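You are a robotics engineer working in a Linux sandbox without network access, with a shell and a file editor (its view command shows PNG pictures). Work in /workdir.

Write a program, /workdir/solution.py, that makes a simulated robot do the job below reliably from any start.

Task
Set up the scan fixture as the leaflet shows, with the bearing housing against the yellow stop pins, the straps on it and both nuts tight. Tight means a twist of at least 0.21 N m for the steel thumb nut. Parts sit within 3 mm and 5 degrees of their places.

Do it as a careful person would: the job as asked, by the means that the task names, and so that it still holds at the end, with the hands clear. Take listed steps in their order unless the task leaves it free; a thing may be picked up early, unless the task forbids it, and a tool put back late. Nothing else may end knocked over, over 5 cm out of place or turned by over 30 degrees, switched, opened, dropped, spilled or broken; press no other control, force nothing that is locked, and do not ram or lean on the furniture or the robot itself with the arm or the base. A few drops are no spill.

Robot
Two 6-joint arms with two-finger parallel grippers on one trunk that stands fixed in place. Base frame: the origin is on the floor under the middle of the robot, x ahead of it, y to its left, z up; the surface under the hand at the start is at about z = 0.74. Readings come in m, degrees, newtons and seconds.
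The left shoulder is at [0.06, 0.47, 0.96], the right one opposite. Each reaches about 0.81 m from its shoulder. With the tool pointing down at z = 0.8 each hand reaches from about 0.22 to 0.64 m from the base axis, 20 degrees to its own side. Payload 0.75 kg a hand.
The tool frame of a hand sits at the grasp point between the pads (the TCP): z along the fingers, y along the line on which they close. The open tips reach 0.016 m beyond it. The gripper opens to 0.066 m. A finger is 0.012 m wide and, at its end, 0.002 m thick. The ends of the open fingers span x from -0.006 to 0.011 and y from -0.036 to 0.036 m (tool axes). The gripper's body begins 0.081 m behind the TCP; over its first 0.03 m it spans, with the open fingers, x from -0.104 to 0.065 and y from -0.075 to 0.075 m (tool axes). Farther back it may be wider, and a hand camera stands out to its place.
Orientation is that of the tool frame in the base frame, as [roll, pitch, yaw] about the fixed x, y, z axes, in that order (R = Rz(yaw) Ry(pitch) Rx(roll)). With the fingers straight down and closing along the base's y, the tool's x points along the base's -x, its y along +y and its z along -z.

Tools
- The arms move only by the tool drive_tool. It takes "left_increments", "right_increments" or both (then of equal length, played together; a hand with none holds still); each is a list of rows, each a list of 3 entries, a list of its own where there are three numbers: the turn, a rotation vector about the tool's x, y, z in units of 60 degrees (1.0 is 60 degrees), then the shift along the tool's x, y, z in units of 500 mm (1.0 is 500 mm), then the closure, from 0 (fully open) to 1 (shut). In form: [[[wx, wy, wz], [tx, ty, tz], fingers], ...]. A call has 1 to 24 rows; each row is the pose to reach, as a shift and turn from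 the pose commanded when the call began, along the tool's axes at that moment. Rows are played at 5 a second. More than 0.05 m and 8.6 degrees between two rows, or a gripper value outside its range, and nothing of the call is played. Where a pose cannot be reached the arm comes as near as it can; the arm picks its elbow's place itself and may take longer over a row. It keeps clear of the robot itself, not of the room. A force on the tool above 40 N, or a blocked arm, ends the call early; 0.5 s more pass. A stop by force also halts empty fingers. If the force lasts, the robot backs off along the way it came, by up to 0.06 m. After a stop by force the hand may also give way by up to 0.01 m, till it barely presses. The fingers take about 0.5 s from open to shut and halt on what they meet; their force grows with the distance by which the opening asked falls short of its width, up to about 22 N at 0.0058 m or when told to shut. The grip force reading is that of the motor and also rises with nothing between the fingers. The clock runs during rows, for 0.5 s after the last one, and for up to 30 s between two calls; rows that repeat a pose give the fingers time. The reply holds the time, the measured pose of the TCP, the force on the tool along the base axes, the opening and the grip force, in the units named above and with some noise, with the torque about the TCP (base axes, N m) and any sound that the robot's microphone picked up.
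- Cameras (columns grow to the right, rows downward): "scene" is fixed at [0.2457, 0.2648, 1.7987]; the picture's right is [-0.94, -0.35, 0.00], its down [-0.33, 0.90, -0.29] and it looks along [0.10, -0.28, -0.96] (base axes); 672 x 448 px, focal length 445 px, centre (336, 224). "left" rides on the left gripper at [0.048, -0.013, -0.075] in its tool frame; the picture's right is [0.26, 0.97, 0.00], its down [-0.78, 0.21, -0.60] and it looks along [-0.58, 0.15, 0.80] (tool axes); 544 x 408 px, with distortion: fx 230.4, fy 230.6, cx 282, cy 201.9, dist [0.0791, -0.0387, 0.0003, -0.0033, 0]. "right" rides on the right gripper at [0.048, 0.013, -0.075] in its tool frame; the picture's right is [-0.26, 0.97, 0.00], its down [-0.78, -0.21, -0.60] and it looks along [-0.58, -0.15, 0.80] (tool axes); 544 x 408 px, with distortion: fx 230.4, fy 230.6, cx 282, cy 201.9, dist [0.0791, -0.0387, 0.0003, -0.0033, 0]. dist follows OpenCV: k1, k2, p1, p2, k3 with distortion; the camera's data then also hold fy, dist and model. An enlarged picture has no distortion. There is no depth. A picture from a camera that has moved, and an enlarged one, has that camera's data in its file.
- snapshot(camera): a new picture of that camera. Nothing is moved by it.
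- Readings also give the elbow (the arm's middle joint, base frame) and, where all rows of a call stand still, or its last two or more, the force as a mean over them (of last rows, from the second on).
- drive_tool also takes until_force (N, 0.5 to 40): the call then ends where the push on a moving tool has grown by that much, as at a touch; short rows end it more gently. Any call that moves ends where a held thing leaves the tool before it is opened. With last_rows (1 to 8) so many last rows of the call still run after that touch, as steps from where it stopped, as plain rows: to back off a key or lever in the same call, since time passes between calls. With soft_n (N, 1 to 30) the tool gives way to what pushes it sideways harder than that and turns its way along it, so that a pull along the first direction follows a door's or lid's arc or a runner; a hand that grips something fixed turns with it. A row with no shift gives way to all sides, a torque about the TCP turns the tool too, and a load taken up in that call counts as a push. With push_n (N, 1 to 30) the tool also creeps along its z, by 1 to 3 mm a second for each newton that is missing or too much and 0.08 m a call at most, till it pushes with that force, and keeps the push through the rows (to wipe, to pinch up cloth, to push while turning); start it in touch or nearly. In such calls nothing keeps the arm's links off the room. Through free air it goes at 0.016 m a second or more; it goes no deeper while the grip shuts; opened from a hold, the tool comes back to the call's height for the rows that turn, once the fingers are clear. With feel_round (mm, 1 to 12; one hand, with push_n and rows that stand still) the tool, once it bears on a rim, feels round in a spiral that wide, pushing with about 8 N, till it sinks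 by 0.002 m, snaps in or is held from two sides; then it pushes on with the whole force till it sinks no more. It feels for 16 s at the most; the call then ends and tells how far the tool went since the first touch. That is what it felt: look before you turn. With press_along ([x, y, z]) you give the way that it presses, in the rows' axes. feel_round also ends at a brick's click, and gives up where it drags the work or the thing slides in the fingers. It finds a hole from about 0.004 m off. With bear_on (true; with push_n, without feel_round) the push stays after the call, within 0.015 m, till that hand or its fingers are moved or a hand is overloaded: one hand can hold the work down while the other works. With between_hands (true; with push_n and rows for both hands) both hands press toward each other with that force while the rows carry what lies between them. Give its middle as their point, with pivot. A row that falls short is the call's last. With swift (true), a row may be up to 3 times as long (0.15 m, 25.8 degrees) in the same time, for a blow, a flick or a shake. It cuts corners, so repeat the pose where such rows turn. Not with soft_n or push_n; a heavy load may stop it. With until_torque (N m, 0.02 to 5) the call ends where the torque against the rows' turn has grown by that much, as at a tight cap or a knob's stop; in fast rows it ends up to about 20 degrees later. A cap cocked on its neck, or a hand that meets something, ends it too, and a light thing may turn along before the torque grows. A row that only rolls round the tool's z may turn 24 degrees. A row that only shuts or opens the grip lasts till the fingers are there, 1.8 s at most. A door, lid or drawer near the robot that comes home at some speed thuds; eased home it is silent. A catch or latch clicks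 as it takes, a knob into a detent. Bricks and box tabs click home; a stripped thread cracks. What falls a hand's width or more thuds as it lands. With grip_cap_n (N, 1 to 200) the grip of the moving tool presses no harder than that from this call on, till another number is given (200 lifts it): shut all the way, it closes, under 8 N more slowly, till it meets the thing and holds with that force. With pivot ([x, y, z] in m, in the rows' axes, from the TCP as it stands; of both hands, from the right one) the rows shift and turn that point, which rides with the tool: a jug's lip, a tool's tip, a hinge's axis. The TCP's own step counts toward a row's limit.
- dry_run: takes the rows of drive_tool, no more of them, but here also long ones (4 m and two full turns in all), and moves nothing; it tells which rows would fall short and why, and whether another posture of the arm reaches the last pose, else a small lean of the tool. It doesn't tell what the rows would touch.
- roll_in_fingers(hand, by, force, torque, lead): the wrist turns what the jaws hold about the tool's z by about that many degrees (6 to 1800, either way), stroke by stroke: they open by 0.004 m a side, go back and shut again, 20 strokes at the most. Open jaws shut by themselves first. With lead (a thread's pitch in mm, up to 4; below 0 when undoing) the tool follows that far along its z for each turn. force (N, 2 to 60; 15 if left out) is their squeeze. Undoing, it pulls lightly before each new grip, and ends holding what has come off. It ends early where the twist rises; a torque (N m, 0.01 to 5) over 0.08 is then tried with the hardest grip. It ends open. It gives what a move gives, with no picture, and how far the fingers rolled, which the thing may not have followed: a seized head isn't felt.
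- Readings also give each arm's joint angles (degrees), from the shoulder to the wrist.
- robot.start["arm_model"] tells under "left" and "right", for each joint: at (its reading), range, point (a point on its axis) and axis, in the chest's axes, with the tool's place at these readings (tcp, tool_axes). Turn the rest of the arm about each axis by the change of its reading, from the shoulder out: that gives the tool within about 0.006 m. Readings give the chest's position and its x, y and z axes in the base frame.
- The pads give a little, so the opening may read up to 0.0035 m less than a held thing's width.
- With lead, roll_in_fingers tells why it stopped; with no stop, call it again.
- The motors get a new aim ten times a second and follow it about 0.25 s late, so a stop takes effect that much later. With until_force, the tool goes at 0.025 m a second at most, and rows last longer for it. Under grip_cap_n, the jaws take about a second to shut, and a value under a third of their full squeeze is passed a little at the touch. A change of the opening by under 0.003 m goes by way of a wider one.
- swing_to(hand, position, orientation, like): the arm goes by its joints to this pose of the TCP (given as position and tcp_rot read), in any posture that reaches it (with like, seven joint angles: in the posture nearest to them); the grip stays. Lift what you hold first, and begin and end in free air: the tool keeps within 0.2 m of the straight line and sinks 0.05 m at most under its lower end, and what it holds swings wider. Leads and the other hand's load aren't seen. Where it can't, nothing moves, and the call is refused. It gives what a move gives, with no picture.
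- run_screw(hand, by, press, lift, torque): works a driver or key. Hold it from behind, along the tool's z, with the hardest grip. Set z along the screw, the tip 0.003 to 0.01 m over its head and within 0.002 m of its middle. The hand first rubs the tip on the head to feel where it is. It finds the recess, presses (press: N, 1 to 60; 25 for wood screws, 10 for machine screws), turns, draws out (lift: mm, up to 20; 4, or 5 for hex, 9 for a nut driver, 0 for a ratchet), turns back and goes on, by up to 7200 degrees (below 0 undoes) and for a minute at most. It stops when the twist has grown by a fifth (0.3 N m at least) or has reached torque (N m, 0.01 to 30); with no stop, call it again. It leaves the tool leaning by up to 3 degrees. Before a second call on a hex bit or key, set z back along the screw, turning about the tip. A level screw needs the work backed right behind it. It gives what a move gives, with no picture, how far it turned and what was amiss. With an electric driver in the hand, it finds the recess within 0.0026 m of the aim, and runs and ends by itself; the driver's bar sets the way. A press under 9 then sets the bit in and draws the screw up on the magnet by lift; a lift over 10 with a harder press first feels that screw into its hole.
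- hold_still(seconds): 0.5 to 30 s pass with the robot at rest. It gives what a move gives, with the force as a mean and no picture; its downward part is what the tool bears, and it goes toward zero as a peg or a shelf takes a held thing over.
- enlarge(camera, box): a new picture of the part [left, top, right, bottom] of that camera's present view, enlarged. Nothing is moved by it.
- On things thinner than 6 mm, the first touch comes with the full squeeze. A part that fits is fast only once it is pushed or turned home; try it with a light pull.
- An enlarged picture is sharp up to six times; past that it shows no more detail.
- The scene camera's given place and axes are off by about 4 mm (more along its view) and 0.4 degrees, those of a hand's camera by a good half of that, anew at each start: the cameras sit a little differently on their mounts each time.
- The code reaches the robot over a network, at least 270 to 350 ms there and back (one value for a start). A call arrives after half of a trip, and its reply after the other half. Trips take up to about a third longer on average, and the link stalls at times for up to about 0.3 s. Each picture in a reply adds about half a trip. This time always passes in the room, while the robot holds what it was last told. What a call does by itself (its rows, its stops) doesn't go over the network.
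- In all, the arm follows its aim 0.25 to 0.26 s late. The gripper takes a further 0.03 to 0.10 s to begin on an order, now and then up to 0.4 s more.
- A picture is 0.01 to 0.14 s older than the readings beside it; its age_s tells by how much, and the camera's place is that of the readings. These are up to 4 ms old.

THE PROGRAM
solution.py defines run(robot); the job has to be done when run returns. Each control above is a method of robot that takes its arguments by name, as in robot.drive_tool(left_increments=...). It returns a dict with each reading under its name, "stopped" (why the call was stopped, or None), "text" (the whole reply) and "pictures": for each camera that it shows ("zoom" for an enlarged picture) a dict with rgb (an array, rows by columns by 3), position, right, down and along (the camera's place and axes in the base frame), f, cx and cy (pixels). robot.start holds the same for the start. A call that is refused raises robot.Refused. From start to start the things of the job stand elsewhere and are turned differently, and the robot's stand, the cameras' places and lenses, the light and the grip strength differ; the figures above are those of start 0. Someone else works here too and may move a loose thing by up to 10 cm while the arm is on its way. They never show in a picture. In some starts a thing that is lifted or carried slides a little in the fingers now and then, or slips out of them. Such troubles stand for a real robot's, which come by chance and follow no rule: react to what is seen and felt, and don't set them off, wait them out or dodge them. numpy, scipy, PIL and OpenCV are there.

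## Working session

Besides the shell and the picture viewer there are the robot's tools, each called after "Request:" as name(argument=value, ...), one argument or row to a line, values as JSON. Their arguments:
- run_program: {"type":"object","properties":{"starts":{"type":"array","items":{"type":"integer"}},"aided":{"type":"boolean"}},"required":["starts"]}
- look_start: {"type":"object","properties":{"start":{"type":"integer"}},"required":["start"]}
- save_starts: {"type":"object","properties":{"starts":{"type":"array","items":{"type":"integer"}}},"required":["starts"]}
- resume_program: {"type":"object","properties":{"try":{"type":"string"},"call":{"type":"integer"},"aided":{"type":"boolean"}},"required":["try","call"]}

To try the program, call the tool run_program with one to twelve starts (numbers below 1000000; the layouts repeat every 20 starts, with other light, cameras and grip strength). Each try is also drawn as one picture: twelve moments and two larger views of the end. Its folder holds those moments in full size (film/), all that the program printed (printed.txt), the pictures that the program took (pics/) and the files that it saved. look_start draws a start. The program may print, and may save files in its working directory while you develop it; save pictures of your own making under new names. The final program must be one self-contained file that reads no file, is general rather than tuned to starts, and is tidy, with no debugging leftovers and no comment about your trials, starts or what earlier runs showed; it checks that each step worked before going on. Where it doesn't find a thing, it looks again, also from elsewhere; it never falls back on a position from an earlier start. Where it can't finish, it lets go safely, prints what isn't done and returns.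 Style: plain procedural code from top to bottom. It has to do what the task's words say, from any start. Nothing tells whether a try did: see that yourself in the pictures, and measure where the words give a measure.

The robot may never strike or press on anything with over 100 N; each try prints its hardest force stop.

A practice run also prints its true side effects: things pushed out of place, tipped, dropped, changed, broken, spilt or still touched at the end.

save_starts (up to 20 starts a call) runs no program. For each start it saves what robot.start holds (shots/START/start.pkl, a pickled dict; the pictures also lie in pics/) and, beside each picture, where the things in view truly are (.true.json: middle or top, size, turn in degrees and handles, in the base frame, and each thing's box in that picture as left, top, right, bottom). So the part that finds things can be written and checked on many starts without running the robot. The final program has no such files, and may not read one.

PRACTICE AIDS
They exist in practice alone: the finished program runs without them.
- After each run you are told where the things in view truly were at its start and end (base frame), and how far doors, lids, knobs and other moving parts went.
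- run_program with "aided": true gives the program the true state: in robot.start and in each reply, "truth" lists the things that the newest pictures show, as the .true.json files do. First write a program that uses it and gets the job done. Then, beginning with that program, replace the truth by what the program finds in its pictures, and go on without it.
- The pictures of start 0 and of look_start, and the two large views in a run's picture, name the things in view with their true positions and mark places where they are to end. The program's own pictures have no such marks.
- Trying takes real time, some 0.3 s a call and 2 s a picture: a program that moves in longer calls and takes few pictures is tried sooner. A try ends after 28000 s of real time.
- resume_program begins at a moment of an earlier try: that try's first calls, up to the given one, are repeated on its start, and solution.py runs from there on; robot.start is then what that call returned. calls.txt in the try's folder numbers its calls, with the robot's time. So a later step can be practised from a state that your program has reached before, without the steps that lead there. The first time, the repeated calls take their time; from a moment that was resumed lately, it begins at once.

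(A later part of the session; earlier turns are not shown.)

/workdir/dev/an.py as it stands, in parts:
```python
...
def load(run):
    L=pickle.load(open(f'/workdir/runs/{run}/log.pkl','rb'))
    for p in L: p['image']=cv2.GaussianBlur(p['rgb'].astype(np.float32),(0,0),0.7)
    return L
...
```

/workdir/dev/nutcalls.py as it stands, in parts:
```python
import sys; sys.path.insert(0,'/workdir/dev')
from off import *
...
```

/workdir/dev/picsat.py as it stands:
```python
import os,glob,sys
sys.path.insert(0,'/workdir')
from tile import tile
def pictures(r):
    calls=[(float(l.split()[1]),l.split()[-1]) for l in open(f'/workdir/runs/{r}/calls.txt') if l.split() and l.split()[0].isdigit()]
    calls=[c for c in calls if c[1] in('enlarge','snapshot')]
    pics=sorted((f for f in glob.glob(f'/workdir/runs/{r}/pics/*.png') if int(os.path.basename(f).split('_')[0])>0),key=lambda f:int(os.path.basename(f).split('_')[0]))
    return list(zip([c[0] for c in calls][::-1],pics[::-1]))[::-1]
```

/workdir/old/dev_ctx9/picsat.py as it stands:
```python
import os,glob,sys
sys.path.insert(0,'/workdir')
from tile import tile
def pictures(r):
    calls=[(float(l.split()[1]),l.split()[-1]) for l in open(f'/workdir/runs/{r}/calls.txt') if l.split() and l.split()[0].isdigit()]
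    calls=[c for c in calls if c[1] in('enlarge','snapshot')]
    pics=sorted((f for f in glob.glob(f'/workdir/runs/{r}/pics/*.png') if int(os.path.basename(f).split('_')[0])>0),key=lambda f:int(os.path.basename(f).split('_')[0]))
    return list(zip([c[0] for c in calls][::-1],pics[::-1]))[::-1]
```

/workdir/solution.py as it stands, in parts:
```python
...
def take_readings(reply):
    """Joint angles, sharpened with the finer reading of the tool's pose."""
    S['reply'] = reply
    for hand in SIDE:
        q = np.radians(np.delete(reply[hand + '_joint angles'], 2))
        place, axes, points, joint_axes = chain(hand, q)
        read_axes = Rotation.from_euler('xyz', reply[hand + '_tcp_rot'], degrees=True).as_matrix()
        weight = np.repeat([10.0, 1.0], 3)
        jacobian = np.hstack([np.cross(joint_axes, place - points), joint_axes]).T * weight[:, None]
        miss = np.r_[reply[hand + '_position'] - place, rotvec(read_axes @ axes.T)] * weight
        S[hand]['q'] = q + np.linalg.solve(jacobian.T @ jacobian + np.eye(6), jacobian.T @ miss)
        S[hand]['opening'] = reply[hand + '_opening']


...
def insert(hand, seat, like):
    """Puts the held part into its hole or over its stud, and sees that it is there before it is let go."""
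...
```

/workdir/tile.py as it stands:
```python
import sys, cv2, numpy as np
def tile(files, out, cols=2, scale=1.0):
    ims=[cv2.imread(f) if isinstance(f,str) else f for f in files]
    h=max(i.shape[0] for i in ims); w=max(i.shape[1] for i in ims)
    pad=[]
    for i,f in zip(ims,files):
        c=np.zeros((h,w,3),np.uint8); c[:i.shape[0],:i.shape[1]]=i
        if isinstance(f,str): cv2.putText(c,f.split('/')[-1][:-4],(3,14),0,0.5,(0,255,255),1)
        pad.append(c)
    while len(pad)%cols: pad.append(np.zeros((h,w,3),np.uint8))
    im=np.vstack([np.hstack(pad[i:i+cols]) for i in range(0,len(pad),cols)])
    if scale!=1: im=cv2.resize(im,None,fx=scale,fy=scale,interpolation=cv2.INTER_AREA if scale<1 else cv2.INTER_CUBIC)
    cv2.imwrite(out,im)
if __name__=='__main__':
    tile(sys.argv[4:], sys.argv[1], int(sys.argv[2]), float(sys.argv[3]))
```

Request:
run_program(
  starts=[136,137,138,139,140,141,142,143,144,145,146,147],
)

```text
start 136: the program ran to its end; ended at 1572 s after 735 calls; force stops 0; side effects: none; picture: runs/025_start136/film.png
truly, at the start (base frame, m): red standoff middle [0.411, 0.279, 0.769], turned -60.0 degrees; rest button middle [0.368, 0.254, 0.762], turned -60.0 degrees; yellow stop pin middle [0.501, -0.196, 0.781], turned -88.0 degrees; red standoff middle [0.435, 0.237, 0.769], turned -60.0 degrees; rest button middle [0.391, 0.213, 0.762], turned -60.0 degrees; yellow stop pin middle [0.502, -0.244, 0.781], turned -88.0 degrees; red standoff middle [0.459, 0.196, 0.769], turned -60.0 degrees; rest button middle [0.415, 0.171, 0.762], turned -60.0 degrees; yellow stop pin middle [0.504, -0.292, 0.781], turned -88.0 degrees; white target post middle [0.451, -0.198, 0.774], turned -88.0 degrees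; white target post middle [0.452, -0.246, 0.774], turned -88.0 degrees; white target post middle [0.454, -0.294, 0.774], turned -88.0 degrees; white target post middle [0.456, -0.342, 0.774], turned -88.0 degrees; bearing housing middle [0.599, 0.303, 0.76], turned -85.0 degrees; clamp sleeve middle [0.562, -0.222, 0.762], turned -65.0 degrees; green clamp strap middle [0.622, -0.203, 0.745], turned -97.0 degrees
truly, at the end (base frame, m): red standoff middle [0.598, 0.0, 0.763], turned -35.0 degrees; yellow stop pin middle [0.638, -0.04, 0.776], turned -53.0 degrees; yellow stop pin middle [0.598, 0.08, 0.777], turned -55.0 degrees; yellow stop pin middle [0.639, 0.04, 0.777], turned -53.0 degrees; white target post middle [0.478, -0.12, 0.769], turned -83.0 degrees; white target post middle [0.638, -0.12, 0.769], turned -116.0 degrees; white target post middle [0.478, 0.12, 0.769], turned -103.0 degrees; white target post middle [0.638, 0.12, 0.769], turned -93.0 degrees; bearing housing middle [0.559, 0.002, 0.814], turned -91.0 degrees; clamp sleeve middle [0.518, -0.099, 0.778], turned -53.0 degrees; green clamp strap middle [0.518, 0.082, 0.805], turned -90.0 degrees; clamp sleeve middle [0.518, 0.1, 0.778], turned -47.0 degrees; green clamp strap middle [0.518, -0.081, 0.805], turned 90.0 degrees; steel thumb nut middle [0.518, 0.1, 0.818], turned -52.0 degrees; steel thumb nut middle [0.518, -0.1, 0.818], turned -109.0 degrees; short peg block middle [0.413, 0.225, 0.75], turned -61.0 degrees
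The left nut has borne 0.50 N m, as the wrist reads it.
The right nut has borne 0.52 N m, as the wrist reads it.
The fixture is set up.

start 137: the program ran to its end; ended at 1917 s after 836 calls; force stops 0; side effects: none; picture: runs/025_start137/film.png
truly, at the start (base frame, m): red standoff middle [0.446, 0.326, 0.769], turned -99.0 degrees; rest button middle [0.397, 0.333, 0.762], turned -99.0 degrees; yellow stop pin middle [0.469, -0.193, 0.781], turned -99.0 degrees; red standoff middle [0.439, 0.278, 0.769], turned -99.0 degrees; rest button middle [0.389, 0.286, 0.762], turned -99.0 degrees; yellow stop pin middle [0.462, -0.241, 0.781], turned -99.0 degrees; red standoff middle [0.431, 0.231, 0.769], turned -99.0 degrees; rest button middle [0.382, 0.238, 0.762], turned -99.0 degrees; yellow stop pin middle [0.454, -0.288, 0.781], turned -99.0 degrees; white target post middle [0.42, -0.186, 0.774], turned -99.0 degrees; white target post middle [0.412, -0.233, 0.774], turned -99.0 degrees; white target post middle [0.405, -0.281, 0.774], turned -99.0 degrees; white target post middle [0.398, -0.328, 0.774], turned -99.0 degrees; bearing housing middle [0.573, 0.309, 0.76], turned -81.0 degrees; clamp sleeve middle [0.55, -0.249, 0.762], turned -111.0 degrees; green clamp strap middle [0.638, -0.235, 0.745], turned -94.0 degrees
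truly, at the end (base frame, m): yellow stop pin middle [0.638, -0.04, 0.776], turned -118.0 degrees; yellow stop pin middle [0.598, 0.081, 0.777], turned -67.0 degrees; red standoff middle [0.598, 0.0, 0.763], turned -126.0 degrees; yellow stop pin middle [0.638, 0.04, 0.777], turned -63.0 degrees; white target post middle [0.638, -0.12, 0.769], turned -136.0 degrees; white target post middle [0.478, -0.12, 0.769], turned -93.0 degrees; white target post middle [0.478, 0.12, 0.769], turned -113.0 degrees; white target post middle [0.638, 0.12, 0.769], turned -88.0 degrees; bearing housing middle [0.558, 0.002, 0.814], turned -91.0 degrees; clamp sleeve middle [0.518, 0.1, 0.778], turned -63.0 degrees; green clamp strap middle [0.518, 0.081, 0.805], turned -90.0 degrees; clamp sleeve middle [0.517, -0.1, 0.778], turned -103.0 degrees; green clamp strap middle [0.518, -0.081, 0.805], turned 90.0 degrees; steel thumb nut middle [0.518, 0.1, 0.818], turned -80.0 degrees; steel thumb nut middle [0.518, -0.1, 0.818], turned -88.0 degrees; short peg block middle [0.414, 0.282, 0.75], turned -99.0 degrees
Recovering: looking for a pin.
Recovering: looking for a strap.
Recovering: looking for a strap.
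Recovering: looking for a strap.
The left nut has borne 0.53 N m, as the wrist reads it.
The right nut has borne 0.56 N m, as the wrist reads it.
The fixture is set up.

start 138: the program ran to its end; ended at 1470 s after 713 calls; force stops 0; side effects: none; picture: runs/025_start138/film.png
truly, at the start (base frame, m): red standoff middle [0.531, 0.31, 0.769], turned -96.0 degrees; rest button middle [0.481, 0.316, 0.762], turned -96.0 degrees; yellow stop pin middle [0.428, -0.208, 0.781], turned -61.0 degrees; red standoff middle [0.525, 0.263, 0.769], turned -96.0 degrees; rest button middle [0.476, 0.268, 0.762], turned -96.0 degrees; yellow stop pin middle [0.452, -0.249, 0.781], turned -61.0 degrees; red standoff middle [0.52, 0.215, 0.769], turned -96.0 degrees; rest button middle [0.471, 0.221, 0.762], turned -96.0 degrees; yellow stop pin middle [0.475, -0.291, 0.781], turned -61.0 degrees; white target post middle [0.385, -0.232, 0.774], turned -61.0 degrees; white target post middle [0.408, -0.274, 0.774], turned -61.0 degrees; white target post middle [0.432, -0.316, 0.774], turned -61.0 degrees; white target post middle [0.455, -0.358, 0.774], turned -61.0 degrees; bearing housing middle [0.65, 0.256, 0.76], turned -90.0 degrees; clamp sleeve middle [0.707, -0.202, 0.762], turned -109.0 degrees; green clamp strap middle [0.579, -0.209, 0.745], turned -65.0 degrees
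truly, at the end (base frame, m): yellow stop pin middle [0.638, -0.04, 0.776], turned -130.0 degrees; yellow stop pin middle [0.598, 0.081, 0.777], turned -29.0 degrees; red standoff middle [0.598, 0.0, 0.763], turned -128.0 degrees; yellow stop pin middle [0.638, 0.04, 0.776], turned -61.0 degrees; white target post middle [0.478, -0.12, 0.769], turned -58.0 degrees; white target post middle [0.638, -0.12, 0.769], turned -97.0 degrees; white target post middle [0.478, 0.12, 0.769], turned -69.0 degrees; white target post middle [0.638, 0.12, 0.769], turned -1.0 degrees; bearing housing middle [0.558, 0.002, 0.814], turned -90.0 degrees; clamp sleeve middle [0.518, -0.1, 0.778], turned -122.0 degrees; green clamp strap middle [0.518, 0.082, 0.805], turned -91.0 degrees; clamp sleeve middle [0.518, 0.1, 0.778], turned -1.0 degrees; green clamp strap middle [0.518, -0.081, 0.805], turned 91.0 degrees; steel thumb nut middle [0.518, -0.1, 0.818], turned -102.0 degrees; steel thumb nut middle [0.518, 0.1, 0.818], turned -43.0 degrees; long peg block middle [0.442, -0.283, 0.75], turned -61.0 degrees
The left nut has borne 0.49 N m, as the wrist reads it.
The right nut has borne 0.52 N m, as the wrist reads it.
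The fixture is set up.

start 139: the program ran to its end; ended at 1573 s after 723 calls; force stops 0; side effects: none; picture: runs/025_start139/film.png
truly, at the start (base frame, m): red standoff middle [0.481, 0.296, 0.769], turned -124.0 degrees; rest button middle [0.439, 0.324, 0.762], turned -124.0 degrees; yellow stop pin middle [0.467, -0.216, 0.781], turned -119.0 degrees; red standoff middle [0.454, 0.256, 0.769], turned -124.0 degrees; rest button middle [0.412, 0.285, 0.762], turned -124.0 degrees; yellow stop pin middle [0.444, -0.258, 0.781], turned -119.0 degrees; red standoff middle [0.427, 0.217, 0.769], turned -124.0 degrees; rest button middle [0.385, 0.245, 0.762], turned -124.0 degrees; yellow stop pin middle [0.421, -0.3, 0.781], turned -119.0 degrees; white target post middle [0.423, -0.192, 0.774], turned -119.0 degrees; white target post middle [0.4, -0.234, 0.774], turned -119.0 degrees; white target post middle [0.377, -0.276, 0.774], turned -119.0 degrees; white target post middle [0.354, -0.318, 0.774], turned -119.0 degrees; bearing housing middle [0.611, 0.254, 0.76], turned -100.0 degrees; clamp sleeve middle [0.584, -0.205, 0.762], turned -116.0 degrees; green clamp strap middle [0.672, -0.223, 0.745], turned -90.0 degrees
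truly, at the end (base frame, m): red standoff middle [0.598, 0.0, 0.763], turned -113.0 degrees; yellow stop pin middle [0.598, 0.08, 0.777], turned -99.0 degrees; yellow stop pin middle [0.638, -0.04, 0.776], turned -141.0 degrees; yellow stop pin middle [0.638, 0.04, 0.776], turned -135.0 degrees; white target post middle [0.638, -0.12, 0.769], turned -155.0 degrees; white target post middle [0.478, 0.12, 0.769], turned -79.0 degrees; white target post middle [0.638, 0.12, 0.769], turned -116.0 degrees; white target post middle [0.478, -0.12, 0.769], turned -106.0 degrees; bearing housing middle [0.558, 0.001, 0.814], turned -90.0 degrees; clamp sleeve middle [0.518, -0.1, 0.778], turned -105.0 degrees; green clamp strap middle [0.518, -0.081, 0.805], turned 90.0 degrees; clamp sleeve middle [0.518, 0.1, 0.778], turned -78.0 degrees; green clamp strap middle [0.518, 0.081, 0.805], turned -90.0 degrees; steel thumb nut middle [0.518, 0.1, 0.818], turned -46.0 degrees; steel thumb nut middle [0.518, -0.1, 0.818], turned -110.0 degrees; long peg block middle [0.41, -0.267, 0.75], turned -119.0 degrees
The left nut has borne 0.55 N m, as the wrist reads it.
The right nut has borne 0.52 N m, as the wrist reads it.
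The fixture is set up.

start 140: the program ran to its end; ended at 1553 s after 748 calls; force stops 0; side effects: none; picture: runs/025_start140/film.png
truly, at the start (base frame, m): red standoff middle [0.439, 0.291, 0.769], turned -114.0 degrees; rest button middle [0.393, 0.311, 0.762], turned -114.0 degrees; yellow stop pin middle [0.441, -0.216, 0.781], turned -106.0 degrees; red standoff middle [0.42, 0.247, 0.769], turned -114.0 degrees; rest button middle [0.374, 0.267, 0.762], turned -114.0 degrees; yellow stop pin middle [0.427, -0.262, 0.781], turned -106.0 degrees; red standoff middle [0.401, 0.203, 0.769], turned -114.0 degrees; rest button middle [0.355, 0.223, 0.762], turned -114.0 degrees; yellow stop pin middle [0.414, -0.308, 0.781], turned -106.0 degrees; white target post middle [0.393, -0.202, 0.774], turned -106.0 degrees; white target post middle [0.379, -0.248, 0.774], turned -106.0 degrees; white target post middle [0.366, -0.294, 0.774], turned -106.0 degrees; white target post middle [0.352, -0.341, 0.774], turned -106.0 degrees; bearing housing middle [0.596, 0.294, 0.76], turned -69.0 degrees; clamp sleeve middle [0.542, -0.215, 0.762], turned -106.0 degrees; green clamp strap middle [0.617, -0.207, 0.745], turned -98.0 degrees
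truly, at the end (base frame, m): yellow stop pin middle [0.638, -0.04, 0.776], turned -113.0 degrees; yellow stop pin middle [0.598, 0.081, 0.777], turned -85.0 degrees; red standoff middle [0.598, 0.0, 0.763], turned -135.0 degrees; yellow stop pin middle [0.638, 0.04, 0.776], turned -70.0 degrees; white target post middle [0.638, -0.119, 0.769], turned -156.0 degrees; white target post middle [0.478, -0.119, 0.769], turned -101.0 degrees; white target post middle [0.478, 0.121, 0.769], turned -122.0 degrees; white target post middle [0.638, 0.12, 0.769], turned -97.0 degrees; bearing housing middle [0.558, 0.001, 0.814], turned -90.0 degrees; clamp sleeve middle [0.518, -0.099, 0.778], turned -95.0 degrees; green clamp strap middle [0.518, 0.081, 0.805], turned -90.0 degrees; clamp sleeve middle [0.518, 0.101, 0.778], turned -85.0 degrees; green clamp strap middle [0.518, -0.08, 0.805], turned 90.0 degrees; steel thumb nut middle [0.518, -0.1, 0.818], turned -84.0 degrees; steel thumb nut middle [0.518, 0.1, 0.818], turned -52.0 degrees; long peg block middle [0.396, -0.278, 0.75], turned -106.0 degrees
The left nut has borne 0.51 N m, as the wrist reads it.
The right nut has borne 0.54 N m, as the wrist reads it.
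The fixture is set up.

start 141: the program ran to its end; ended at 1472 s after 699 calls; force stops 0; side effects: none; picture: runs/025_start141/film.png
truly, at the start (base frame, m): red standoff middle [0.495, 0.336, 0.769], turned -107.0 degrees; rest button middle [0.447, 0.351, 0.762], turned -107.0 degrees; yellow stop pin middle [0.531, -0.216, 0.781], turned -104.0 degrees; red standoff middle [0.48, 0.29, 0.769], turned -107.0 degrees; rest button middle [0.432, 0.305, 0.762], turned -107.0 degrees; yellow stop pin middle [0.52, -0.262, 0.781], turned -104.0 degrees; red standoff middle [0.466, 0.245, 0.769], turned -107.0 degrees; rest button middle [0.418, 0.26, 0.762], turned -107.0 degrees; yellow stop pin middle [0.508, -0.309, 0.781], turned -104.0 degrees; white target post middle [0.483, -0.204, 0.774], turned -104.0 degrees; white target post middle [0.471, -0.25, 0.774], turned -104.0 degrees; white target post middle [0.459, -0.297, 0.774], turned -104.0 degrees; white target post middle [0.448, -0.343, 0.774], turned -104.0 degrees; bearing housing middle [0.643, 0.29, 0.76], turned -82.0 degrees; clamp sleeve middle [0.588, -0.215, 0.762], turned -93.0 degrees; green clamp strap middle [0.652, -0.234, 0.745], turned -105.0 degrees
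truly, at the end (base frame, m): yellow stop pin middle [0.639, -0.04, 0.777], turned -118.0 degrees; yellow stop pin middle [0.598, 0.081, 0.777], turned -69.0 degrees; red standoff middle [0.598, 0.0, 0.763], turned -130.0 degrees; yellow stop pin middle [0.639, 0.04, 0.777], turned -104.0 degrees; white target post middle [0.638, -0.119, 0.769], turned -136.0 degrees; white target post middle [0.478, -0.12, 0.769], turned -92.0 degrees; white target post middle [0.478, 0.12, 0.769], turned -61.0 degrees; white target post middle [0.638, 0.12, 0.769], turned -88.0 degrees; bearing housing middle [0.559, 0.001, 0.814], turned -90.0 degrees; clamp sleeve middle [0.519, -0.099, 0.778], turned -61.0 degrees; green clamp strap middle [0.517, 0.081, 0.805], turned -92.0 degrees; clamp sleeve middle [0.518, 0.101, 0.778], turned -32.0 degrees; green clamp strap middle [0.519, -0.081, 0.805], turned 90.0 degrees; steel thumb nut middle [0.518, -0.1, 0.818], turned -119.0 degrees; steel thumb nut middle [0.518, 0.1, 0.818], turned -34.0 degrees; short peg block middle [0.456, 0.298, 0.75], turned -108.0 degrees
The left nut has borne 0.50 N m, as the wrist reads it.
The right nut has borne 0.53 N m, as the wrist reads it.
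The fixture is set up.

start 142: the program ran to its end; ended at 1532 s after 706 calls; force stops 0; side effects: none; picture: runs/025_start142/film.png
truly, at the start (base frame, m): red standoff middle [0.408, 0.238, 0.769], turned -105.0 degrees; rest button middle [0.36, 0.251, 0.762], turned -105.0 degrees; yellow stop pin middle [0.395, -0.198, 0.781], turned -72.0 degrees; red standoff middle [0.396, 0.192, 0.769], turned -105.0 degrees; rest button middle [0.348, 0.205, 0.762], turned -105.0 degrees; yellow stop pin middle [0.41, -0.244, 0.781], turned -72.0 degrees; red standoff middle [0.384, 0.146, 0.769], turned -105.0 degrees; rest button middle [0.335, 0.158, 0.762], turned -105.0 degrees; yellow stop pin middle [0.426, -0.289, 0.781], turned -72.0 degrees; white target post middle [0.348, -0.214, 0.774], turned -72.0 degrees; white target post middle [0.363, -0.26, 0.774], turned -72.0 degrees; white target post middle [0.378, -0.305, 0.774], turned -72.0 degrees; white target post middle [0.393, -0.351, 0.774], turned -72.0 degrees; bearing housing middle [0.628, 0.325, 0.76], turned -101.0 degrees; clamp sleeve middle [0.615, -0.2, 0.762], turned -89.0 degrees; green clamp strap middle [0.545, -0.215, 0.745], turned -122.0 degrees
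truly, at the end (base frame, m): red standoff middle [0.518, -0.04, 0.763], turned -159.0 degrees; yellow stop pin middle [0.598, 0.081, 0.777], turned -50.0 degrees; yellow stop pin middle [0.638, 0.04, 0.776], turned -45.0 degrees; yellow stop pin middle [0.638, -0.04, 0.777], turned -110.0 degrees; white target post middle [0.638, 0.12, 0.769], turned -55.0 degrees; white target post middle [0.478, -0.12, 0.769], turned -66.0 degrees; white target post middle [0.638, -0.12, 0.769], turned -97.0 degrees; white target post middle [0.478, 0.12, 0.769], turned -47.0 degrees; bearing housing middle [0.558, 0.001, 0.814], turned -89.0 degrees; clamp sleeve middle [0.518, -0.099, 0.778], turned -76.0 degrees; green clamp strap middle [0.518, 0.081, 0.805], turned -90.0 degrees; clamp sleeve middle [0.518, 0.1, 0.778], turned -43.0 degrees; green clamp strap middle [0.518, -0.081, 0.805], turned 90.0 degrees; steel thumb nut middle [0.518, -0.1, 0.818], turned -98.0 degrees; steel thumb nut middle [0.518, 0.1, 0.818], turned -67.0 degrees; long peg block middle [0.394, -0.275, 0.75], turned -72.0 degrees
The left nut has borne 0.53 N m, as the wrist reads it.
The right nut has borne 0.45 N m, as the wrist reads it.
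The fixture is set up.

start 143: the program ran to its end; ended at 1695 s after 738 calls; force stops 0; side effects: none; picture: runs/025_start143/film.png
truly, at the start (base frame, m): red standoff middle [0.426, 0.177, 0.769], turned -103.0 degrees; rest button middle [0.377, 0.188, 0.762], turned -103.0 degrees; yellow stop pin middle [0.509, -0.244, 0.781], turned -92.0 degrees; red standoff middle [0.415, 0.13, 0.769], turned -103.0 degrees; rest button middle [0.366, 0.141, 0.762], turned -103.0 degrees; yellow stop pin middle [0.507, -0.292, 0.781], turned -92.0 degrees; red standoff middle [0.404, 0.083, 0.769], turned -103.0 degrees; rest button middle [0.355, 0.095, 0.762], turned -103.0 degrees; yellow stop pin middle [0.505, -0.34, 0.781], turned -92.0 degrees; white target post middle [0.459, -0.242, 0.774], turned -92.0 degrees; white target post middle [0.457, -0.29, 0.774], turned -92.0 degrees; white target post middle [0.455, -0.338, 0.774], turned -92.0 degrees; white target post middle [0.453, -0.386, 0.774], turned -92.0 degrees; bearing housing middle [0.602, 0.286, 0.76], turned -77.0 degrees; clamp sleeve middle [0.697, -0.141, 0.762], turned -127.0 degrees; green clamp strap middle [0.705, -0.22, 0.745], turned -106.0 degrees
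truly, at the end (base frame, m): yellow stop pin middle [0.638, -0.04, 0.776], turned -42.0 degrees; yellow stop pin middle [0.598, 0.081, 0.777], turned -55.0 degrees; yellow stop pin middle [0.638, 0.04, 0.777], turned -59.0 degrees; white target post middle [0.478, -0.12, 0.769], turned -82.0 degrees; white target post middle [0.638, -0.12, 0.769], turned -115.0 degrees; white target post middle [0.478, 0.12, 0.769], turned -50.0 degrees; white target post middle [0.638, 0.12, 0.769], turned -1.0 degrees; bearing housing middle [0.558, 0.002, 0.814], turned -91.0 degrees; clamp sleeve middle [0.518, -0.1, 0.778], turned -94.0 degrees; green clamp strap middle [0.518, -0.081, 0.805], turned 90.0 degrees; clamp sleeve middle [0.517, 0.1, 0.778], turned -29.0 degrees; green clamp strap middle [0.519, 0.081, 0.805], turned -91.0 degrees; steel thumb nut middle [0.518, 0.1, 0.818], turned -79.0 degrees; steel thumb nut middle [0.518, -0.1, 0.818], turned 48.0 degrees; long peg block middle [0.481, -0.315, 0.75], turned -92.0 degrees; short peg block middle [0.391, 0.136, 0.75], turned -103.0 degrees
The left nut has borne 0.56 N m, as the wrist reads it.
Recovering: the nut slipped out of the fingers.
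Recovering: looking for a nut.
The right nut has borne 0.48 N m, as the wrist reads it.
The fixture is set up.

start 144: the program ran to its end; ended at 1681 s after 790 calls; force stops 0; side effects: none; picture: runs/025_start144/film.png
truly, at the start (base frame, m): red standoff middle [0.422, 0.164, 0.769], turned -127.0 degrees; rest button middle [0.382, 0.194, 0.762], turned -127.0 degrees; yellow stop pin middle [0.397, -0.162, 0.781], turned -80.0 degrees; red standoff middle [0.393, 0.126, 0.769], turned -127.0 degrees; rest button middle [0.353, 0.156, 0.762], turned -127.0 degrees; yellow stop pin middle [0.406, -0.21, 0.781], turned -80.0 degrees; red standoff middle [0.364, 0.087, 0.769], turned -127.0 degrees; rest button middle [0.324, 0.117, 0.762], turned -127.0 degrees; yellow stop pin middle [0.414, -0.257, 0.781], turned -80.0 degrees; white target post middle [0.348, -0.171, 0.774], turned -80.0 degrees; white target post middle [0.356, -0.218, 0.774], turned -80.0 degrees; white target post middle [0.365, -0.266, 0.774], turned -80.0 degrees; white target post middle [0.373, -0.313, 0.774], turned -80.0 degrees; bearing housing middle [0.568, 0.259, 0.76], turned -96.0 degrees; clamp sleeve middle [0.585, -0.205, 0.762], turned -87.0 degrees; green clamp strap middle [0.654, -0.208, 0.745], turned -96.0 degrees
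truly, at the end (base frame, m): yellow stop pin middle [0.638, 0.04, 0.777], turned -56.0 degrees; yellow stop pin middle [0.639, -0.04, 0.777], turned -48.0 degrees; yellow stop pin middle [0.598, 0.081, 0.777], turned -50.0 degrees; white target post middle [0.638, 0.12, 0.769], turned -44.0 degrees; white target post middle [0.478, 0.12, 0.769], turned -76.0 degrees; white target post middle [0.638, -0.12, 0.769], turned -44.0 degrees; white target post middle [0.478, -0.12, 0.769], turned -66.0 degrees; bearing housing middle [0.559, 0.001, 0.814], turned -90.0 degrees; clamp sleeve middle [0.518, -0.1, 0.778], turned -75.0 degrees; green clamp strap middle [0.517, -0.082, 0.805], turned 91.0 degrees; clamp sleeve middle [0.518, 0.1, 0.778], turned -70.0 degrees; green clamp strap middle [0.519, 0.081, 0.805], turned -90.0 degrees; steel thumb nut middle [0.518, 0.1, 0.818], turned -41.0 degrees; steel thumb nut middle [0.518, -0.1, 0.818], turned -124.0 degrees; long peg block middle [0.385, -0.238, 0.75], turned -80.0 degrees; short peg block middle [0.373, 0.141, 0.75], turned -127.0 degrees
Recovering: looking for a strap.
The left nut has borne 0.57 N m, as the wrist reads it.
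The right nut has borne 0.53 N m, as the wrist reads it.
The fixture is set up.

start 145: the program ran to its end; ended at 1600 s after 733 calls; force stops 0; side effects: none; picture: runs/025_start145/film.png
truly, at the start (base frame, m): red standoff middle [0.426, 0.194, 0.769], turned -103.0 degrees; rest button middle [0.377, 0.205, 0.762], turned -103.0 degrees; yellow stop pin middle [0.444, -0.238, 0.781], turned -76.0 degrees; red standoff middle [0.415, 0.147, 0.769], turned -103.0 degrees; rest button middle [0.367, 0.158, 0.762], turned -103.0 degrees; yellow stop pin middle [0.456, -0.285, 0.781], turned -76.0 degrees; red standoff middle [0.405, 0.1, 0.769], turned -103.0 degrees; rest button middle [0.356, 0.111, 0.762], turned -103.0 degrees; yellow stop pin middle [0.467, -0.331, 0.781], turned -76.0 degrees; white target post middle [0.396, -0.25, 0.774], turned -76.0 degrees; white target post middle [0.407, -0.296, 0.774], turned -76.0 degrees; white target post middle [0.418, -0.343, 0.774], turned -76.0 degrees; white target post middle [0.429, -0.39, 0.774], turned -76.0 degrees; bearing housing middle [0.624, 0.308, 0.76], turned -58.0 degrees; clamp sleeve middle [0.549, -0.183, 0.762], turned -75.0 degrees; green clamp strap middle [0.671, -0.196, 0.745], turned -125.0 degrees
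truly, at the end (base frame, m): yellow stop pin middle [0.638, -0.04, 0.777], turned -40.0 degrees; yellow stop pin middle [0.638, 0.04, 0.776], turned -82.0 degrees; yellow stop pin middle [0.598, 0.082, 0.777], turned -35.0 degrees; white target post middle [0.638, -0.119, 0.769], turned -39.0 degrees; white target post middle [0.478, -0.12, 0.769], turned -63.0 degrees; white target post middle [0.478, 0.12, 0.769], turned -51.0 degrees; white target post middle [0.638, 0.12, 0.769], turned -7.0 degrees; bearing housing middle [0.558, 0.002, 0.814], turned -90.0 degrees; clamp sleeve middle [0.518, 0.1, 0.778], turned -32.0 degrees; green clamp strap middle [0.518, -0.081, 0.805], turned 90.0 degrees; clamp sleeve middle [0.518, -0.1, 0.778], turned -48.0 degrees; green clamp strap middle [0.518, 0.081, 0.805], turned -90.0 degrees; steel thumb nut middle [0.518, 0.1, 0.818], turned -46.0 degrees; steel thumb nut middle [0.518, -0.1, 0.818], turned -86.0 degrees; long peg block middle [0.437, -0.314, 0.75], turned -76.0 degrees; short peg block middle [0.391, 0.153, 0.75], turned -103.0 degrees
The left nut has borne 0.56 N m, as the wrist reads it.
The right nut has borne 0.54 N m, as the wrist reads it.
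The fixture is set up.

start 146: the program ran to its end; ended at 1588 s after 731 calls; force stops 0; side effects: none; picture: runs/025_start146/film.png
truly, at the start (base frame, m): red standoff middle [0.459, 0.324, 0.769], turned -58.0 degrees; rest button middle [0.417, 0.298, 0.762], turned -58.0 degrees; yellow stop pin middle [0.444, -0.223, 0.781], turned -76.0 degrees; red standoff middle [0.484, 0.284, 0.769], turned -58.0 degrees; rest button middle [0.442, 0.257, 0.762], turned -58.0 degrees; yellow stop pin middle [0.455, -0.27, 0.781], turned -76.0 degrees; red standoff middle [0.51, 0.243, 0.769], turned -58.0 degrees; rest button middle [0.467, 0.216, 0.762], turned -58.0 degrees; yellow stop pin middle [0.467, -0.316, 0.781], turned -76.0 degrees; white target post middle [0.395, -0.235, 0.774], turned -76.0 degrees; white target post middle [0.407, -0.282, 0.774], turned -76.0 degrees; white target post middle [0.418, -0.328, 0.774], turned -76.0 degrees; white target post middle [0.43, -0.375, 0.774], turned -76.0 degrees; bearing housing middle [0.643, 0.239, 0.76], turned -88.0 degrees; clamp sleeve middle [0.606, -0.183, 0.762], turned -97.0 degrees; green clamp strap middle [0.676, -0.212, 0.745], turned -112.0 degrees
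truly, at the end (base frame, m): red standoff middle [0.598, 0.0, 0.763], turned -100.0 degrees; yellow stop pin middle [0.638, -0.04, 0.777], turned -42.0 degrees; yellow stop pin middle [0.638, 0.04, 0.776], turned -53.0 degrees; yellow stop pin middle [0.598, 0.081, 0.777], turned -37.0 degrees; white target post middle [0.638, 0.12, 0.769], turned -108.0 degrees; white target post middle [0.478, -0.12, 0.769], turned -65.0 degrees; white target post middle [0.638, -0.12, 0.769], turned -106.0 degrees; white target post middle [0.478, 0.12, 0.769], turned -77.0 degrees; bearing housing middle [0.558, 0.001, 0.814], turned -90.0 degrees; clamp sleeve middle [0.518, -0.1, 0.778], turned -86.0 degrees; green clamp strap middle [0.518, 0.08, 0.805], turned -92.0 degrees; clamp sleeve middle [0.518, 0.1, 0.778], turned -68.0 degrees; green clamp strap middle [0.518, -0.081, 0.805], turned 90.0 degrees; steel thumb nut middle [0.518, 0.1, 0.818], turned -29.0 degrees; steel thumb nut middle [0.518, -0.1, 0.818], turned -66.0 degrees; long peg block middle [0.437, -0.299, 0.75], turned -76.0 degrees
Recovering: looking for a nut.
The left nut has borne 0.59 N m, as the wrist reads it.
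The right nut has borne 0.47 N m, as the wrist reads it.
The fixture is set up.

start 147: the program ran to its end; ended at 1631 s after 782 calls; force stops 0; side effects: none; picture: runs/025_start147/film.png
truly, at the start (base frame, m): red standoff middle [0.437, 0.284, 0.769], turned -86.0 degrees; rest button middle [0.387, 0.281, 0.762], turned -86.0 degrees; yellow stop pin middle [0.428, -0.171, 0.781], turned -120.0 degrees; red standoff middle [0.44, 0.236, 0.769], turned -86.0 degrees; rest button middle [0.39, 0.233, 0.762], turned -86.0 degrees; yellow stop pin middle [0.404, -0.213, 0.781], turned -120.0 degrees; red standoff middle [0.443, 0.188, 0.769], turned -86.0 degrees; rest button middle [0.393, 0.185, 0.762], turned -86.0 degrees; yellow stop pin middle [0.38, -0.255, 0.781], turned -120.0 degrees; white target post middle [0.385, -0.147, 0.774], turned -120.0 degrees; white target post middle [0.361, -0.188, 0.774], turned -120.0 degrees; white target post middle [0.337, -0.23, 0.774], turned -120.0 degrees; white target post middle [0.313, -0.272, 0.774], turned -120.0 degrees; bearing housing middle [0.621, 0.289, 0.76], turned -103.0 degrees; clamp sleeve middle [0.585, -0.221, 0.762], turned -61.0 degrees; green clamp strap middle [0.651, -0.234, 0.745], turned -117.0 degrees
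truly, at the end (base frame, m): red standoff middle [0.518, 0.04, 0.763], turned -52.0 degrees; yellow stop pin middle [0.638, 0.04, 0.776], turned -110.0 degrees; yellow stop pin middle [0.598, 0.081, 0.777], turned -106.0 degrees; red standoff middle [0.518, -0.04, 0.763], turned -58.0 degrees; yellow stop pin middle [0.639, -0.04, 0.777], turned -142.0 degrees; white target post middle [0.638, 0.12, 0.769], turned -89.0 degrees; white target post middle [0.478, 0.12, 0.769], turned -65.0 degrees; white target post middle [0.478, -0.12, 0.769], turned -121.0 degrees; white target post middle [0.638, -0.119, 0.769], turned -166.0 degrees; bearing housing middle [0.558, 0.002, 0.814], turned -90.0 degrees; clamp sleeve middle [0.518, -0.099, 0.778], turned -48.0 degrees; green clamp strap middle [0.517, 0.081, 0.805], turned -90.0 degrees; clamp sleeve middle [0.518, 0.1, 0.778], turned -52.0 degrees; green clamp strap middle [0.519, -0.081, 0.805], turned 90.0 degrees; steel thumb nut middle [0.518, -0.1, 0.818], turned -70.0 degrees; steel thumb nut middle [0.518, 0.1, 0.818], turned -92.0 degrees
The left nut has borne 0.64 N m, as the wrist reads it.
The right nut has borne 0.57 N m, as the wrist reads it.
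The fixture is set up.
```

```bash
cd /workdir && md5sum solution.py old/final_ctx9b.py; python - <<'E'
import sys,json; sys.path.insert(0,'/workdir/dev')
from picsat import *
import numpy as np
for r in ('025_start137','025_start144','025_start146','025_start143'):
    P=pictures(r)
    # stock-taking looks are the three fixed boxes; find them after the first survey
    out=[]
    for k,(t,f) in enumerate(P):
        d=json.load(open(f[:-4]+'.json'))
        out.append((t,f,d))
    hits=[k for k in range(len(out)-2) if out[k][0]>135 and all('zoom' in out[k+j][1] for j in range(3)) and np.linalg.norm(np.subtract(out[k][2]['position'],out[k+2][2]['position']))<0.002 and out[k+2][0]-out[k][0]<8]
    print(r,len(P),[(k,round(out[k][0])) for k in hits])
E
```

```text
7a374855fc54512e2e95f353f4ef1735  solution.py
7a374855fc54512e2e95f353f4ef1735  old/final_ctx9b.py
025_start137 215 [(88, 499), (122, 766), (140, 915), (149, 1018)]
025_start144 205 [(131, 736)]
025_start146 177 [(125, 811)]
025_start143 188 [(137, 1148)]
```

View /workdir/runs/025_start137/film.png

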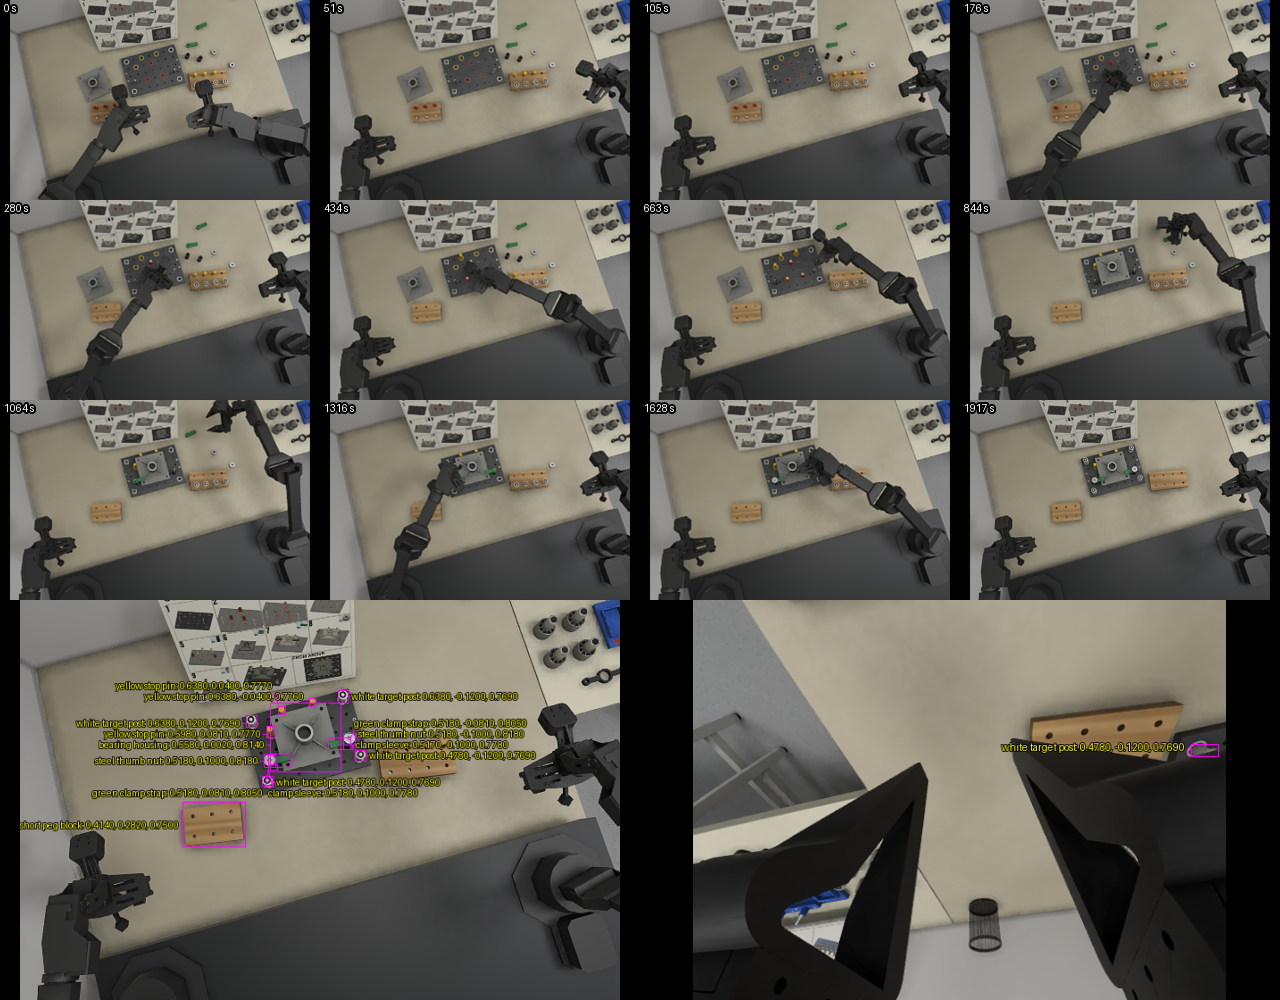

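```bash
cd /workdir && python - <<'E'
import sys; sys.path.insert(0,'/workdir/dev')
from picsat import *
import cv2
def grab(r,ks):
    P=pictures(r); out=[]
    for k in ks:
        im=cv2.resize(cv2.imread(P[k][1]),(300,225),interpolation=cv2.INTER_AREA)
        cv2.putText(im,'%s #%d %.0fs'%(r[-3:],k,P[k][0]),(3,16),0,0.55,(0,255,255),1); out.append(im)
    return out
ims=grab('025_start137',[84,85,86,87,90, 91,94,96,97,98, 121,124,125,128,131, 137,138,139,146,148, 152,155,157,158,159])
tile(ims,'/tmp/r137.png',5,0.85)
ims=grab('025_start144',[129,130,134,137,140])+grab('025_start146',[123,124,128,131,134])+grab('025_start143',[135,136,140,143,146])
tile(ims,'/tmp/r144.png',5,0.85)
E
```

```text
(no output)
```

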